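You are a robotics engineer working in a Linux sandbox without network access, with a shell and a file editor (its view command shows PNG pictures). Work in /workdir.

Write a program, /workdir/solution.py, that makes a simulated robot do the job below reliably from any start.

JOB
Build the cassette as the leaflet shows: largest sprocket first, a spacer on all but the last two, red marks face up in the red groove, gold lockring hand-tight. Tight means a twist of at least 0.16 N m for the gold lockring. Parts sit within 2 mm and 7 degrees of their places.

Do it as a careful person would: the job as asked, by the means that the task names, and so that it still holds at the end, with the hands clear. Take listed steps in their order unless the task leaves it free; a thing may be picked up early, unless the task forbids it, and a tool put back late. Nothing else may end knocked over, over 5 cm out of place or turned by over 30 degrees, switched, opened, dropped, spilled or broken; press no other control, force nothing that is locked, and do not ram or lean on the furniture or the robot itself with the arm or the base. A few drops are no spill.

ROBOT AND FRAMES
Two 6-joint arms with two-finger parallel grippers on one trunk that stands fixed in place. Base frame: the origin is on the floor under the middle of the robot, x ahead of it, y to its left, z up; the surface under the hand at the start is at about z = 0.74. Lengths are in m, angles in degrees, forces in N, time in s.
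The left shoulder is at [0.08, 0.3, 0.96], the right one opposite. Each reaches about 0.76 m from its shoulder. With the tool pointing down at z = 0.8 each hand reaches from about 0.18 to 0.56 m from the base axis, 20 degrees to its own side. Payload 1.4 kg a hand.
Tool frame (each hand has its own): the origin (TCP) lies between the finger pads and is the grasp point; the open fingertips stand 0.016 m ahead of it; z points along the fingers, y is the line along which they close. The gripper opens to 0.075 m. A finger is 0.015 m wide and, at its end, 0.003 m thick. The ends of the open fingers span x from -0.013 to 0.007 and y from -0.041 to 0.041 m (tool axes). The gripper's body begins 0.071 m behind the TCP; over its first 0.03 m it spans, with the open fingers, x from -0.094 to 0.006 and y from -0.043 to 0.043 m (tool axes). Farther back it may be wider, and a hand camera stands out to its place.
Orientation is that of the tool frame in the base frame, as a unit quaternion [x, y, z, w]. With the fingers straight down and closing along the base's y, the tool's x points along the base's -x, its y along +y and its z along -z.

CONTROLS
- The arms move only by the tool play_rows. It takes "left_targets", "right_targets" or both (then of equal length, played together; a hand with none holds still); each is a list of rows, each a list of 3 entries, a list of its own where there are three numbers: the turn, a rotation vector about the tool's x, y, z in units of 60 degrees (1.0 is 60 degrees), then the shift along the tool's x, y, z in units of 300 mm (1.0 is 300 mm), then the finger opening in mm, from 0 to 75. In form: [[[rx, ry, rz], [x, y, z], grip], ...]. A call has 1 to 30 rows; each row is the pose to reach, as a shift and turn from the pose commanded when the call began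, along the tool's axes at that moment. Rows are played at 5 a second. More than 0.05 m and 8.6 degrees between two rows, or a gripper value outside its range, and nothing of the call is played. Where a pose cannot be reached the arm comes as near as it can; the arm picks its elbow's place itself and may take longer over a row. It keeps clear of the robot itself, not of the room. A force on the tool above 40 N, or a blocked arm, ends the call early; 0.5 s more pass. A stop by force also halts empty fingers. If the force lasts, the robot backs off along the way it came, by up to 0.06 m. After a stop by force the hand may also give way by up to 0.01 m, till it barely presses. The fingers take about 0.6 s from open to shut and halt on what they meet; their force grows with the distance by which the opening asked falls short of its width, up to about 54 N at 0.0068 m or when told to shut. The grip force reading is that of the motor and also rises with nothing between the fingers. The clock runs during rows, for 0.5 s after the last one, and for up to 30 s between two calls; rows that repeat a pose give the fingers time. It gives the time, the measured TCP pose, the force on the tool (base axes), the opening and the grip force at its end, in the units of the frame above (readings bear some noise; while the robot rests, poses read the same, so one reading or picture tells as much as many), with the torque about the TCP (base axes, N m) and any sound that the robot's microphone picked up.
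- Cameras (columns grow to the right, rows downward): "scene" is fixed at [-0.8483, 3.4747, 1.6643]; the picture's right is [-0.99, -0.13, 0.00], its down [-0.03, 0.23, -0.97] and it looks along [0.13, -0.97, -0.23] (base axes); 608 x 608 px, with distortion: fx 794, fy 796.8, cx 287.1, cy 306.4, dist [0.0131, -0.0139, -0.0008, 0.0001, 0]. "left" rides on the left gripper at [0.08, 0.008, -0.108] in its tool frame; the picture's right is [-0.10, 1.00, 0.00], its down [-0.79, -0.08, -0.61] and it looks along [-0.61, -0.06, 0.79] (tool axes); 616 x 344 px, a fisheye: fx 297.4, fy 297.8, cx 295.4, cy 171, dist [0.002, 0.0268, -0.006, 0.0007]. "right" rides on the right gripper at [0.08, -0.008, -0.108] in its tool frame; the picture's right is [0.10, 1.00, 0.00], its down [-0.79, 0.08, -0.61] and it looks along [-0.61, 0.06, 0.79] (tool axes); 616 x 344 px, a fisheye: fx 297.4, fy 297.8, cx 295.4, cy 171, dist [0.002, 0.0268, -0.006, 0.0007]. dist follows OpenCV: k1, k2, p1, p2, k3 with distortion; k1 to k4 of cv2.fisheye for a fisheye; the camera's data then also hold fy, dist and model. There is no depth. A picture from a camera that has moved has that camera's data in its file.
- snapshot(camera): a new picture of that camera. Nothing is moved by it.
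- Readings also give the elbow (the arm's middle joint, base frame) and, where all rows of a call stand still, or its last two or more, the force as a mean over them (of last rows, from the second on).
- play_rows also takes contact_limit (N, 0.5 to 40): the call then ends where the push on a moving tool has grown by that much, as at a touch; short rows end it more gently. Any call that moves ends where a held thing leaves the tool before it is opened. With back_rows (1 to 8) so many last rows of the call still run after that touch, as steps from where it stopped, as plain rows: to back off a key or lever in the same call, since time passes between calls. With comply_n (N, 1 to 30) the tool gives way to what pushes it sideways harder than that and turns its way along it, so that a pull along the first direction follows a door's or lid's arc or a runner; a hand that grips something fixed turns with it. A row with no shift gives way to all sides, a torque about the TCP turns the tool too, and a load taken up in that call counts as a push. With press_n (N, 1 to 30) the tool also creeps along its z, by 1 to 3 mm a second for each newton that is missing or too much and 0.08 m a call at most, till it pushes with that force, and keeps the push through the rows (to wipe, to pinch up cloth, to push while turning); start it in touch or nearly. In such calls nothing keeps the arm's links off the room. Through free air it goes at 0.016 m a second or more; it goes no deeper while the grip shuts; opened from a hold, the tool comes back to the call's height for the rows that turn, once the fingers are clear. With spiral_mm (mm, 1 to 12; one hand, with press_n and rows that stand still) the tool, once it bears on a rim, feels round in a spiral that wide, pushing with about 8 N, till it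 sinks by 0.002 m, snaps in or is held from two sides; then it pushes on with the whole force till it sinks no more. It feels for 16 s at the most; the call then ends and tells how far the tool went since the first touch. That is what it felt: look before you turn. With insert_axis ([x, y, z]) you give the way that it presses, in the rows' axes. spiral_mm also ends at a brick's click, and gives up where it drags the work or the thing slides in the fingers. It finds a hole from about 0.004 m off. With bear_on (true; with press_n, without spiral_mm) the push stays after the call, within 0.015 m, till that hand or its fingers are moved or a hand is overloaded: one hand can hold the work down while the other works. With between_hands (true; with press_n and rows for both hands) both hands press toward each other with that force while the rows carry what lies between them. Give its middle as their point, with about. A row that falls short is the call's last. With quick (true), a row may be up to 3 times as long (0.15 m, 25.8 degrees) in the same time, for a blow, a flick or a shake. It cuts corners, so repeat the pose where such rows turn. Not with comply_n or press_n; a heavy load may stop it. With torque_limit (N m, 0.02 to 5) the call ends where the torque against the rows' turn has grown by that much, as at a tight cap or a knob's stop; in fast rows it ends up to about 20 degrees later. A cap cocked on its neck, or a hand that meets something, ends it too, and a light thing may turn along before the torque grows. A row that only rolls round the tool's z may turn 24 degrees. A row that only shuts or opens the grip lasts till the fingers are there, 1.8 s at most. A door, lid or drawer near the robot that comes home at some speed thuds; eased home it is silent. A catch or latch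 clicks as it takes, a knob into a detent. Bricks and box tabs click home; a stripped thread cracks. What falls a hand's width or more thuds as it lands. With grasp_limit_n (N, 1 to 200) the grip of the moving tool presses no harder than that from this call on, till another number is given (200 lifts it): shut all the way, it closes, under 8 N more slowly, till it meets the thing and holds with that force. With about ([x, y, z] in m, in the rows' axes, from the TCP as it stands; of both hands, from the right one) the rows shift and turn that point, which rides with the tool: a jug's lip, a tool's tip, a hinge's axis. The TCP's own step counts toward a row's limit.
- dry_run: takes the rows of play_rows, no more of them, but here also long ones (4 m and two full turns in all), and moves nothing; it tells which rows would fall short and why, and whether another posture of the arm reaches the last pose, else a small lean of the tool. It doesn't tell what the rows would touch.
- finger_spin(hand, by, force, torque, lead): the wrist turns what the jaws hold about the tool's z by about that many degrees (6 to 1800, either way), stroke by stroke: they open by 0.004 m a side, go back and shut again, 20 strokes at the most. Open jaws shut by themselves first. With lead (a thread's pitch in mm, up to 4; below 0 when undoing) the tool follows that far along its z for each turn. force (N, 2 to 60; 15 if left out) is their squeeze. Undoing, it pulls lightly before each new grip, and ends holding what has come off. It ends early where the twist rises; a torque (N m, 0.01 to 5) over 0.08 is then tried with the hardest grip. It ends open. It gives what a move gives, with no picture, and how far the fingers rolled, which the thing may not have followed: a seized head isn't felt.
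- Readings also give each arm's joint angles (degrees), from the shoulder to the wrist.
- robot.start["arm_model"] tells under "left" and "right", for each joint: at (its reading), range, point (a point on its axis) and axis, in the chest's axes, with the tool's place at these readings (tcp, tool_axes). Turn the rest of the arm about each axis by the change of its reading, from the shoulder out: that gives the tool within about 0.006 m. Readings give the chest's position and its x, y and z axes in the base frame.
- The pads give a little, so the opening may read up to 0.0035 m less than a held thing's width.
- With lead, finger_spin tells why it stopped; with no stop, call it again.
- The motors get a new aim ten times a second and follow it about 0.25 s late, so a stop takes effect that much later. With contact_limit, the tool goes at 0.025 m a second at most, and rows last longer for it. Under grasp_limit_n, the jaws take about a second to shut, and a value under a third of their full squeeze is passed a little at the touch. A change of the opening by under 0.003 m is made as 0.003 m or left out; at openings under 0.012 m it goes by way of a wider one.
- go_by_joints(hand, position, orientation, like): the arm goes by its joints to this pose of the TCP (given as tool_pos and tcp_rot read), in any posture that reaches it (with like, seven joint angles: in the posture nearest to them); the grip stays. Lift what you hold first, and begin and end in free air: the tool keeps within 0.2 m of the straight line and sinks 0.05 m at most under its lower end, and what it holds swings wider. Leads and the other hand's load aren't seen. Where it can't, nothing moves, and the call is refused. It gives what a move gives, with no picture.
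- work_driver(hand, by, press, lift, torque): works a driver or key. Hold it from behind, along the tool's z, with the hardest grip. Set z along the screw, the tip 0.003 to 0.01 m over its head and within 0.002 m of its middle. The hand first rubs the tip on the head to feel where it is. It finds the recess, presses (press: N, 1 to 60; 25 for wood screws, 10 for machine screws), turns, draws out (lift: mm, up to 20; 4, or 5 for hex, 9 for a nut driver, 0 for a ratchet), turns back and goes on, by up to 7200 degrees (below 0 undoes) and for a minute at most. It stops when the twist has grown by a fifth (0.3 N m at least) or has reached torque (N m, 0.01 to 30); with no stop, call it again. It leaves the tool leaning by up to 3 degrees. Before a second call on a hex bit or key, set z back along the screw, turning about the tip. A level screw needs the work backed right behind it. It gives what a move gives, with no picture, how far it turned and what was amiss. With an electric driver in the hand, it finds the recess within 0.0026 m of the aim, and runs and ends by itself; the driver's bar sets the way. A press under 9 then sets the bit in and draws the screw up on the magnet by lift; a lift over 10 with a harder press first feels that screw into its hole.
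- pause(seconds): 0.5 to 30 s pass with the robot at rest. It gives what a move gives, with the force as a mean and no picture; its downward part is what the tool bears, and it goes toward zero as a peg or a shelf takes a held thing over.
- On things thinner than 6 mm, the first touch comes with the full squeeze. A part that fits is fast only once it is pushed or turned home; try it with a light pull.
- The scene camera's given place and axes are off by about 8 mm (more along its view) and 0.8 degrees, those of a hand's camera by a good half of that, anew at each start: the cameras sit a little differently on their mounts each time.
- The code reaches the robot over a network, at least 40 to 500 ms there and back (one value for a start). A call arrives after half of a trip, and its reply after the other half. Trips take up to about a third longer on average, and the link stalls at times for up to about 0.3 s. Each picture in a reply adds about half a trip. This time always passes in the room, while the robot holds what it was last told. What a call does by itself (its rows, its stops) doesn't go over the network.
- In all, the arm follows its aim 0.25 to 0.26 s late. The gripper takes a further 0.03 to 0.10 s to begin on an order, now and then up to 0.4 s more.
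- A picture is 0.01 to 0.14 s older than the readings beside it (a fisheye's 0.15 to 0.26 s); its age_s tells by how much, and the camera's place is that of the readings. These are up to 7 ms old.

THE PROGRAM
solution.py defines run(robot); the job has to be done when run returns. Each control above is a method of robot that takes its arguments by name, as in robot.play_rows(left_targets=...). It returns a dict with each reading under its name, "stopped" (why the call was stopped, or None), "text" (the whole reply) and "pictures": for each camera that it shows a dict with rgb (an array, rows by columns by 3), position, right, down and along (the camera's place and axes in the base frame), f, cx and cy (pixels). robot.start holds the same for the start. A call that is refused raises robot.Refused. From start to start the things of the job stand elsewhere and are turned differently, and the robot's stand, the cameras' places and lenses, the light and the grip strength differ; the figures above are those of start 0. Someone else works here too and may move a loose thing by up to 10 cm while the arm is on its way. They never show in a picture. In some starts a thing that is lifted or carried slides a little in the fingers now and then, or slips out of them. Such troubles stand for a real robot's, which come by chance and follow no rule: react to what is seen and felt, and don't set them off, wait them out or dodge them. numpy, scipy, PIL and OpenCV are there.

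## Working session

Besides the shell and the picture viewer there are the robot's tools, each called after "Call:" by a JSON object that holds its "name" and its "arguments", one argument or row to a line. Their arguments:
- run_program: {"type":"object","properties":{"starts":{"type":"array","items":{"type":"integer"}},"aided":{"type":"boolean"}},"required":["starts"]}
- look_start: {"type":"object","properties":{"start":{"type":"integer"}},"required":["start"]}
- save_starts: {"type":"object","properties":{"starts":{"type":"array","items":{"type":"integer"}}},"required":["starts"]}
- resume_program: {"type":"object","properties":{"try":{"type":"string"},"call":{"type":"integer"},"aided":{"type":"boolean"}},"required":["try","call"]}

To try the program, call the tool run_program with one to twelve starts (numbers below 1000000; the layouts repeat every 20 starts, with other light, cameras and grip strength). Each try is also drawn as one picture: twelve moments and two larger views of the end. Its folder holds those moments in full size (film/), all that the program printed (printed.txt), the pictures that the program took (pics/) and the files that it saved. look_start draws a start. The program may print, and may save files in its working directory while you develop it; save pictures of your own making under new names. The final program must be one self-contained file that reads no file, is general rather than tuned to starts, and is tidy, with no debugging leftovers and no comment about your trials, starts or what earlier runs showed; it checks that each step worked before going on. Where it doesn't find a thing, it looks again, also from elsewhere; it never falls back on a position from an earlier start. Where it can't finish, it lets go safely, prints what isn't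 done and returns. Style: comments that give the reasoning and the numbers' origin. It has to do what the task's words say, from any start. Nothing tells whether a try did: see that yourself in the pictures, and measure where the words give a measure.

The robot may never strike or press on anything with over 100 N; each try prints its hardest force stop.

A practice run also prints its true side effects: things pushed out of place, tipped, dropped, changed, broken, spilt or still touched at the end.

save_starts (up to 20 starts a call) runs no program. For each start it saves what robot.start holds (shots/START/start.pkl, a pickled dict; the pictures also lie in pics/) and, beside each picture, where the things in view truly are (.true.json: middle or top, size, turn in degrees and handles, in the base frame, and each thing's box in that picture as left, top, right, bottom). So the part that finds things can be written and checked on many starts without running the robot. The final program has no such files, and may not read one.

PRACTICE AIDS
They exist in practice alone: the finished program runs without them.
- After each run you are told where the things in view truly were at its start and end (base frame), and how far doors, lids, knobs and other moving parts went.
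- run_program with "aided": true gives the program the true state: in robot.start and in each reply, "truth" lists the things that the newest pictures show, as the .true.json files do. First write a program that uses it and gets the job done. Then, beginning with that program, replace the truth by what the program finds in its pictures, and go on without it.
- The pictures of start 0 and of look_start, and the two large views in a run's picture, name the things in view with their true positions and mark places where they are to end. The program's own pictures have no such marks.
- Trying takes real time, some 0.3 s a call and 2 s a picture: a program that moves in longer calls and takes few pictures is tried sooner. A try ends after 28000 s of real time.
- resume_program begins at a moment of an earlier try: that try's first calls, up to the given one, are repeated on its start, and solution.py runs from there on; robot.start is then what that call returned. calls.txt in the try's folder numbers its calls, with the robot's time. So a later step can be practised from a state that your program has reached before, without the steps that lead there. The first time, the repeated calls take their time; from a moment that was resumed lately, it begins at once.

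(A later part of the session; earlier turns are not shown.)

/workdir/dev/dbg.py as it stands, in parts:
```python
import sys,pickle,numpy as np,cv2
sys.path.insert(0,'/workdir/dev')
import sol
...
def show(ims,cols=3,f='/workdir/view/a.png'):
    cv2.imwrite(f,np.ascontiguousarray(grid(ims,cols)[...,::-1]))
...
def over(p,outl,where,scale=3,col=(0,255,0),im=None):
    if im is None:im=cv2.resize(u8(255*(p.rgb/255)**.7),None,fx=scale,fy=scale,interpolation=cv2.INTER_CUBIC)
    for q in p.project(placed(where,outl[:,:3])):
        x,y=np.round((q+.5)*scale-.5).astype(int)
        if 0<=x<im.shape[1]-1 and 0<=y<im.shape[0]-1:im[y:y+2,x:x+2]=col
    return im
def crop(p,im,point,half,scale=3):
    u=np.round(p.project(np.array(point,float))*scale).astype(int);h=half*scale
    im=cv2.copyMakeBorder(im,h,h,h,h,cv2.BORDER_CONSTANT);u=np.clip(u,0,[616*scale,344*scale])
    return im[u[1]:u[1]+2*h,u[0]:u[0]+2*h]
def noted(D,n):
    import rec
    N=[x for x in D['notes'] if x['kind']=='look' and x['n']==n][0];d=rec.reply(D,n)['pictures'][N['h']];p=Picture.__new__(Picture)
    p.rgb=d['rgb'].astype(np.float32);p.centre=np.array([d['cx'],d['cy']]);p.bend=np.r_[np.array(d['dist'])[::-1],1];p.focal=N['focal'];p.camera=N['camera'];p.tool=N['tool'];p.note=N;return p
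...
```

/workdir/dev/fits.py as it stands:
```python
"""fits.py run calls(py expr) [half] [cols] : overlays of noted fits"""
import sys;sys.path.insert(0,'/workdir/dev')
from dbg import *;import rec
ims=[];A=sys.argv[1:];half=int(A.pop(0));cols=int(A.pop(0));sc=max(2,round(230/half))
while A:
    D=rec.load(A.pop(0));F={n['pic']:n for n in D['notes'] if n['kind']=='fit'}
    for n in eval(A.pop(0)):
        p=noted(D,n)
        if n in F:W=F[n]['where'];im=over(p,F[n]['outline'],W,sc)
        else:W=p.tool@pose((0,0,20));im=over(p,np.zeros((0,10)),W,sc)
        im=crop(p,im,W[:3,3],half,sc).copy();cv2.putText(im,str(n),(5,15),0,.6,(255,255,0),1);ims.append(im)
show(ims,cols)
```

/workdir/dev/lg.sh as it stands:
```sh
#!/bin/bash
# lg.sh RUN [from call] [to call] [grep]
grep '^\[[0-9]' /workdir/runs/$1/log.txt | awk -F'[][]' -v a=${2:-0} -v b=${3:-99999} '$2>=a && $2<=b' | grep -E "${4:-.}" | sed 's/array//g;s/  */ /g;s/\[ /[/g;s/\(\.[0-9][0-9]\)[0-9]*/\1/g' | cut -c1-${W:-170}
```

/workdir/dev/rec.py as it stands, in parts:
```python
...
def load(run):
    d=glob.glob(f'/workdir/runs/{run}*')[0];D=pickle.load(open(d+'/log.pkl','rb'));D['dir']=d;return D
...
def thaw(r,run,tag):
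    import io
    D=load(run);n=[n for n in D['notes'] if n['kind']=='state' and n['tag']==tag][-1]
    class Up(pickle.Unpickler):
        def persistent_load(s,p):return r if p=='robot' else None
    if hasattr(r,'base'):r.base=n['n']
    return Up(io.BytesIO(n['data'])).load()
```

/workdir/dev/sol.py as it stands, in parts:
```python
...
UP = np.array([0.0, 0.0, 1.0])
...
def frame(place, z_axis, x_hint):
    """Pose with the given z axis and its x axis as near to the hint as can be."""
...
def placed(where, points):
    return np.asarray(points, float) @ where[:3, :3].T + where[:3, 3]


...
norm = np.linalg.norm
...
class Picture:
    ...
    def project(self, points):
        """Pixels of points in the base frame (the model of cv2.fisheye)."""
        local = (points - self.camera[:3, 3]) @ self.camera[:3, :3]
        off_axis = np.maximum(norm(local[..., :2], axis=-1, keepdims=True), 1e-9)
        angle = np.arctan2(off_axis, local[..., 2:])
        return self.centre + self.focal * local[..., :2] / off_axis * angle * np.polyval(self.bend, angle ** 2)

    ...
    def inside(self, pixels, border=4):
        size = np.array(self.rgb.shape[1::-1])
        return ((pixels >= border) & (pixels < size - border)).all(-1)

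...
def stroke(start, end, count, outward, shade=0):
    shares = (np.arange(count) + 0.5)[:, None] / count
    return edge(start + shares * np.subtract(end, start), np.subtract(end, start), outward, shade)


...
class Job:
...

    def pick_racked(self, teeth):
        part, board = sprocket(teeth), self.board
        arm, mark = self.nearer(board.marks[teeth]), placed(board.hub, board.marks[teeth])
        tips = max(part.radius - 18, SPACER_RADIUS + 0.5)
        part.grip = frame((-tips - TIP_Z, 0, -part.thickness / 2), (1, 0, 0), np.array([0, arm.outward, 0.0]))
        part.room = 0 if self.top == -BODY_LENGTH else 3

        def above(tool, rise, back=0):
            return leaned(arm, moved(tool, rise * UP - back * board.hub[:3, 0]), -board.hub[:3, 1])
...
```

View /workdir/view/a.png

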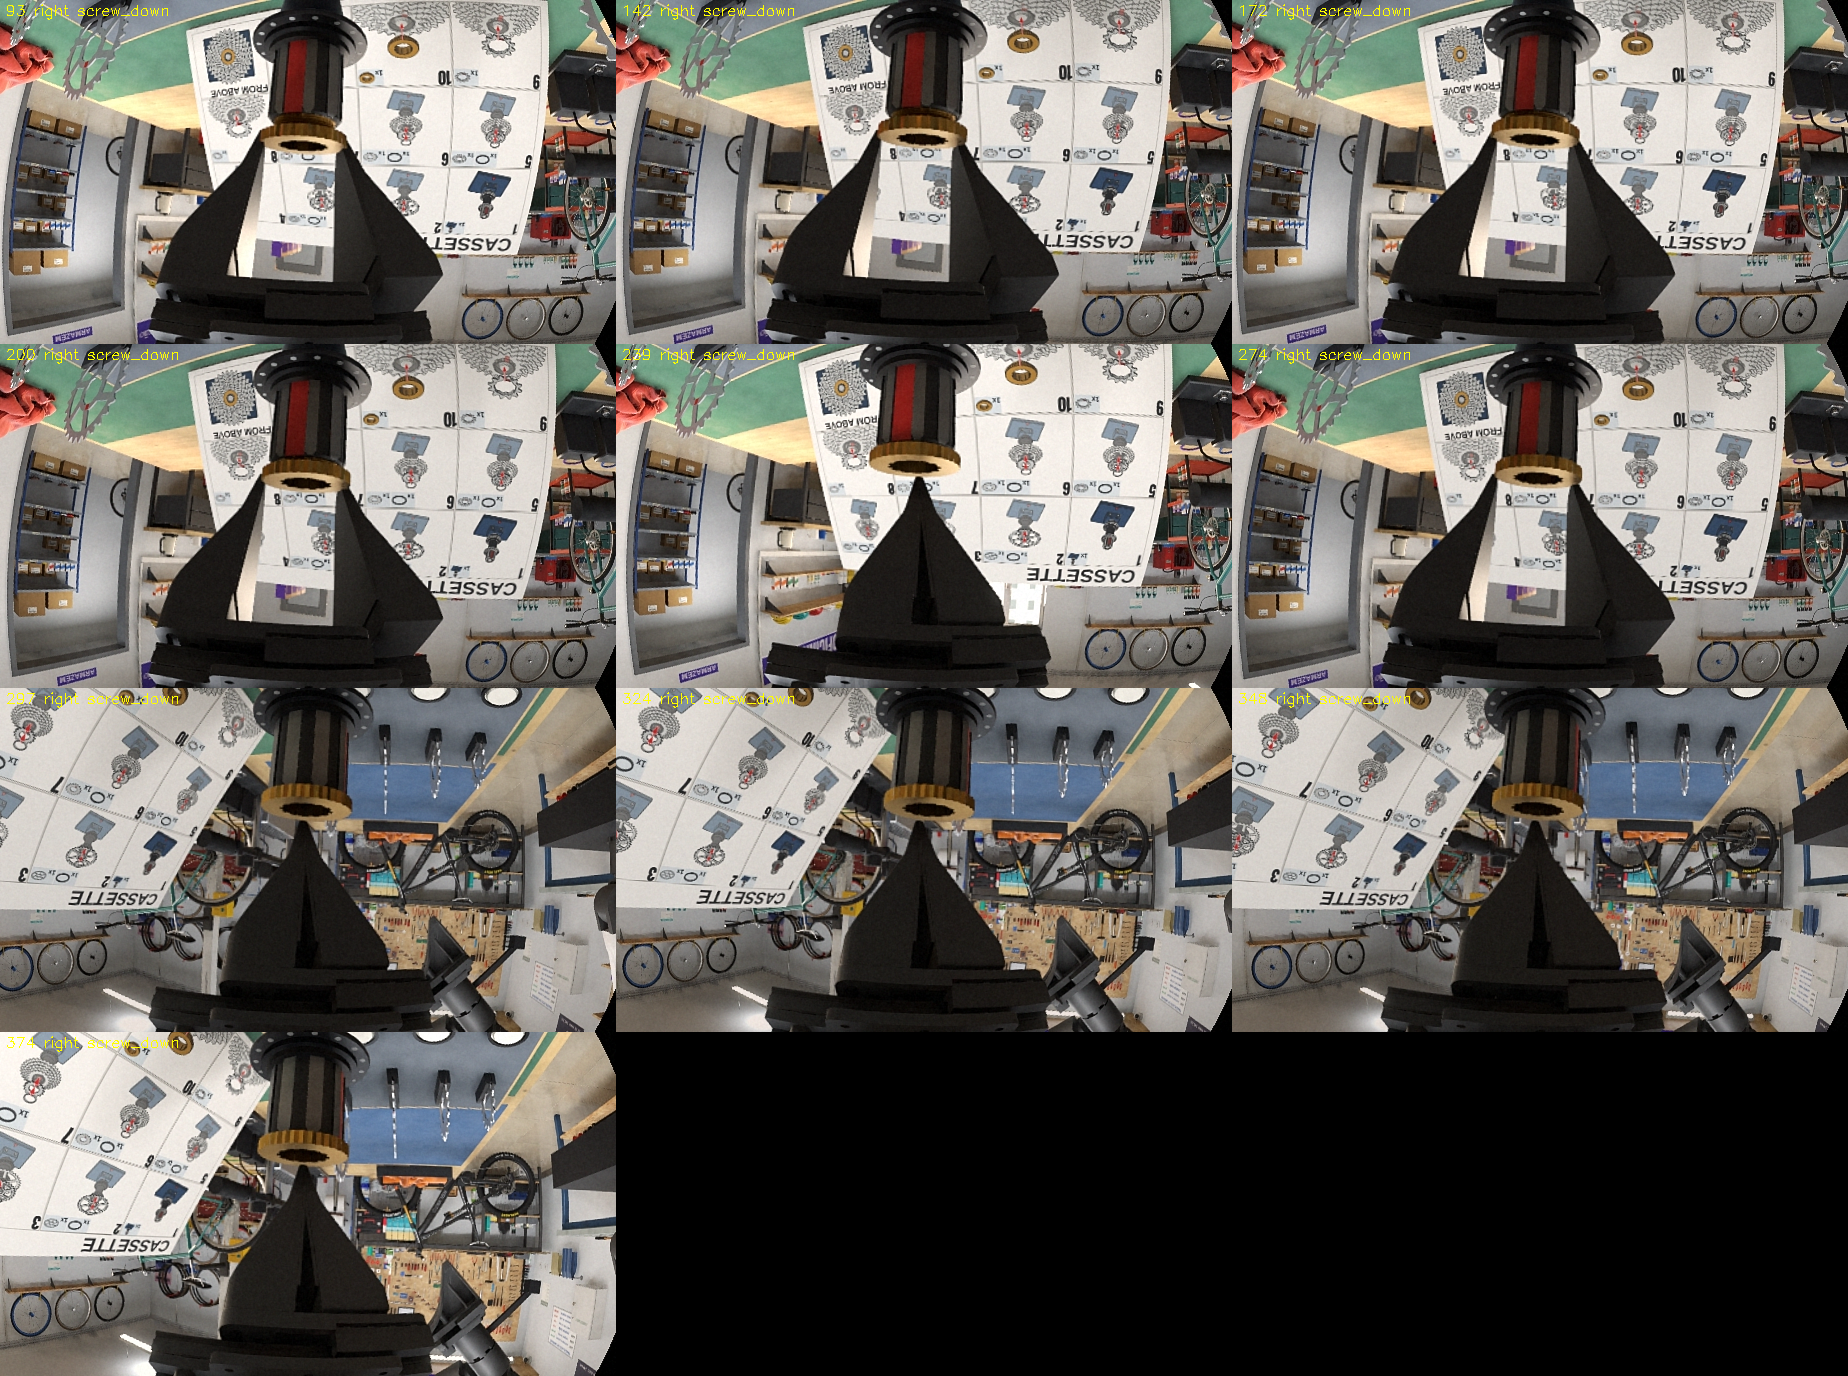

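```bash
cd /workdir; ls runs/022_start28; python - <<'E'
import sys;sys.path.insert(0,'dev')
import rec
for run in ['022_start28','022_start30','022_start33','022_start40']:
    D=rec.load(run);keys=set()
    for i,(n,kw,r) in enumerate(D['log']):
        keys|=set(r)
        if 'sound' in r.get('text','') or 'heard' in r.get('text','') or any('sound' in k for k in r):print(run,i,[l for l in r['text'].split('\n') if 'sound' in l or 'heard' in l][:2])
    print(keys if run.endswith('28') else '')
D=rec.load('022_start28')
for i,(n,kw,r) in enumerate(D['log']):
    if r.get('stopped') and 'left the tool' not in r['stopped']:print(i,r['text'][:700])
E
cat runs/022_start28/*.txt | grep -v '^\[' | grep -iv 'play_rows\|snapshot\|go_by' | head -20 | cut -c1-400
```

```text
calls.txt
film
film.png
log.pkl
log.txt
pics
printed.txt
solution.py
{'text', 'right_contact_force', 'stopped in row 7 (right hand)', 'taken', 'chest position', 'right_joint angles', 'stopped in row 8 (right hand)', 'stopped in row 6 (right hand)', 'right_finger_force', 'left_contact_force', "right joints allow a turn about the tool's z of", "left joints allow a turn about the tool's z of", 'stopped in row 9 (right hand)', 'stopped in row 11 (right hand)', 'left_opening', 'chest axes', 'time', 'right_tcp_rot', 'right_opening', 'right_mean force', 'truth', 'left_elbow', 'arm_model', 'left_joint angles', 'left_finger_force', 'left_tcp_rot', 'stopped in row 10 (right hand)', 'left_mean force', 'right_tool_pos', 'left_tool_pos', 'left_ft_torque', 'right_ft_torque', 'pictures', 'stopped', 'right_elbow'}



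407 time: 1001.1
left_tool_pos: [0.3755, 0.3776, 0.9977]
left_tcp_rot: [-0.017, 0.928, -0.015, 0.371]
left_contact_force: [-0.2, -0.4, 0.6]
left_ft_torque: [-0.01, 0.02, 0.02]
left_opening: 0.0
left_finger_force: 33.3
left_joint angles: [-19.5, -16.4, 0.0, 122.3, 32.5, 75.8, -12.0]
left_elbow: [0.0091, 0.2819, 1.213]
right_tool_pos: [0.5032, 0.0354, 0.9416]
right_tcp_rot: [-0.609, 0.686, 0.216, 0.335]
right_contact_force: [-1.9, -1.3, -0.8]
right_ft_torque: [0.06, -0.02, -0.16]
right_opening: 0.035
right_finger_force: 48.2
right_joint angles: [31.1, 38.6, 0.0, 70.0, 33.6, 60.0, -41.5]
right_elbow: [0.218, -0.205, 1.1661]
right joints allow a turn about the tool's z of: [160.0, -70.0]
chest posit
left_tool_pos: [0.3763, 0.3783, 0.9991]
left_tcp_rot: [-0.018, 0.928, -0.015, 0.372]
left_contact_force: [0.4, 0.3, 1.2]
left_mean force: [0.29, 0.02, -0.02]
left_ft_torque: [0.03, 0.01, 0.0]
left_opening: 0.0
left_finger_force: 33.3
left_joint angles: [-19.6, -16.3, 0.0, 122.0, 32.5, 75
left_tool_pos: [0.3762, 0.3779, 0.9989]
left_tcp_rot: [-0.017, 0.928, -0.015, 0.372]
left_contact_force: [-0.6, -0.2, 0.4]
left_ft_torque: [0.0, -0.01, -0.01]
left_opening: 0.0
left_finger_force: 33.8
left_joint angles: [-19.5, -16.3, 0.0, 122.0, 32.5, 75.8, -12.0]
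left_elbow: [0.0091, 0
left_tool_pos: [0.3761, 0.3779, 0.9988]
left_tcp_rot: [-0.017, 0.928, -0.015, 0.372]
left_contact_force: [0.0, 0.4, 0.2]
left_ft_torque: [-0.02, 0.02, 0.02]
```

```bash
cd /workdir; W=160 dev/lg.sh 022_start28 58 73; timeout 100 python dev/fits.py 70 4 022_start28 "[60,63,65,69,74,76,88,93]"
```

```text
[58] pegs 7 102 [0.21 0.49 1.44]
[58] floors 7 [-162.75 -161.56 -161.77 -160.81 -161.09 -161.03 -161.07]
[58] hub [504.03 15.65 916.53] -1.68 [-146.6 41.14 -152.83] [([0.84, -0.15, 0.69, -2.16, 1.15, -1.48]), ([-2.41, 1.14, -0.2 , 1.71, -2.72, 2.36])]
[58] STATE survey
[60] lockring [1.58 4.22 1.72 0.2 -0.02 -0. ] 0.86
[62] at pick [0. -0.17 -0.11 0.03 0.02 0.13]
[64] gripped 35.0 51.2 [0.15 -0.67 -0.34 -0.12 -0.06 -0.19]
[66] lifted 35.0 51.0 18.00 [0.8 -0.2 -0.6]
[68] firm 35.0 51.0
[69] watch [12.81 43.36 62.88 41.33 56.2 100.43] 18 12 188
[71] see_hub [0.31 0.95 0.96 0.49 -0.21 0.12] 0.73 0.97 -1.5
[71] yaw 0.33
[73] hover 3.81 1.15
```

View /workdir/view/a.png

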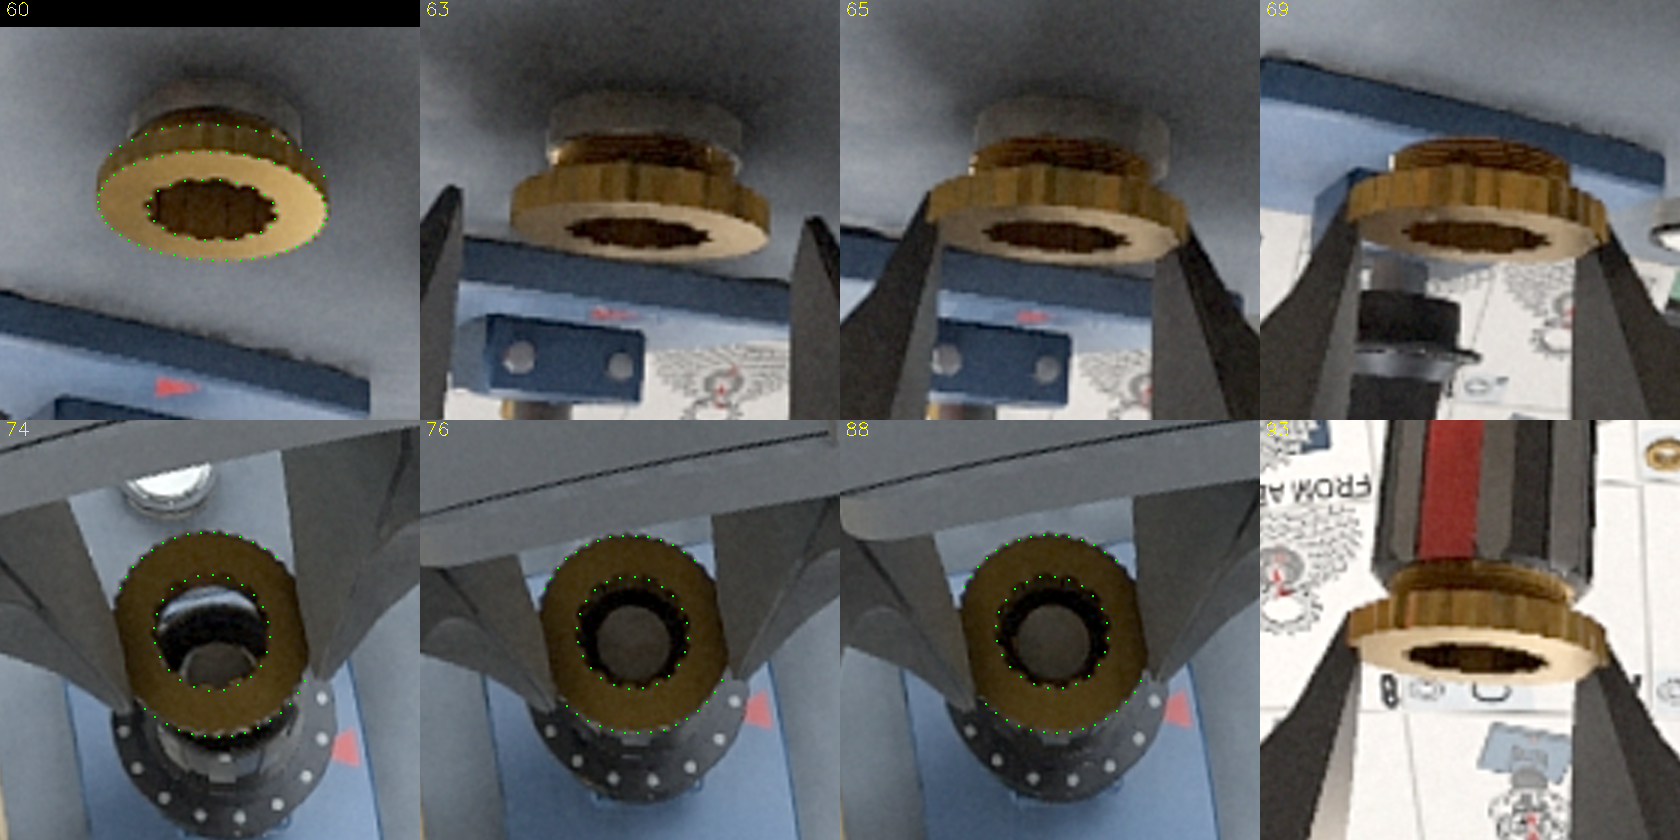

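```bash
cd /workdir; cat > /tmp/r.py <<'E'
import sys;sys.path.insert(0,'/workdir/dev')
from dbg import *;import rec
D=rec.load('022_start30');J=rec.thaw(type('R',(),{})(),'022_start30','survey');H=J.board.hub
N=[n for n in D['notes'] if n['kind']=='look' and n['tag'] in('views','pick_racked')];ims=[]
for t in (14,16):
  m=placed(H,J.board.marks[t]);c=np.r_[m[:2],760]
  L=[]
  for n in N:
    p=noted(D,n['n']);u=p.project(c)
    if p.inside(u,40):L.append((norm(p.camera[:3,3]-c),n['n'],p))
  for d,n,p in sorted(L,key=lambda e:e[0])[:3]:
    box=np.vstack([stroke((sx*7,-25,z),(sx*7,25,z),10,(sx,0,0)) for sx in(1,-1) for z in (752-760,767-760)])
    im=crop(p,over(p,box,frame(c,UP,H[:3,0]),4),c,70,4).copy();cv2.putText(im,f'{n} {t}',(5,15),0,.6,(255,255,0),1);ims.append(im)
show(ims,3)
E
timeout 200 python /tmp/r.py
```

```text
(no output)
```

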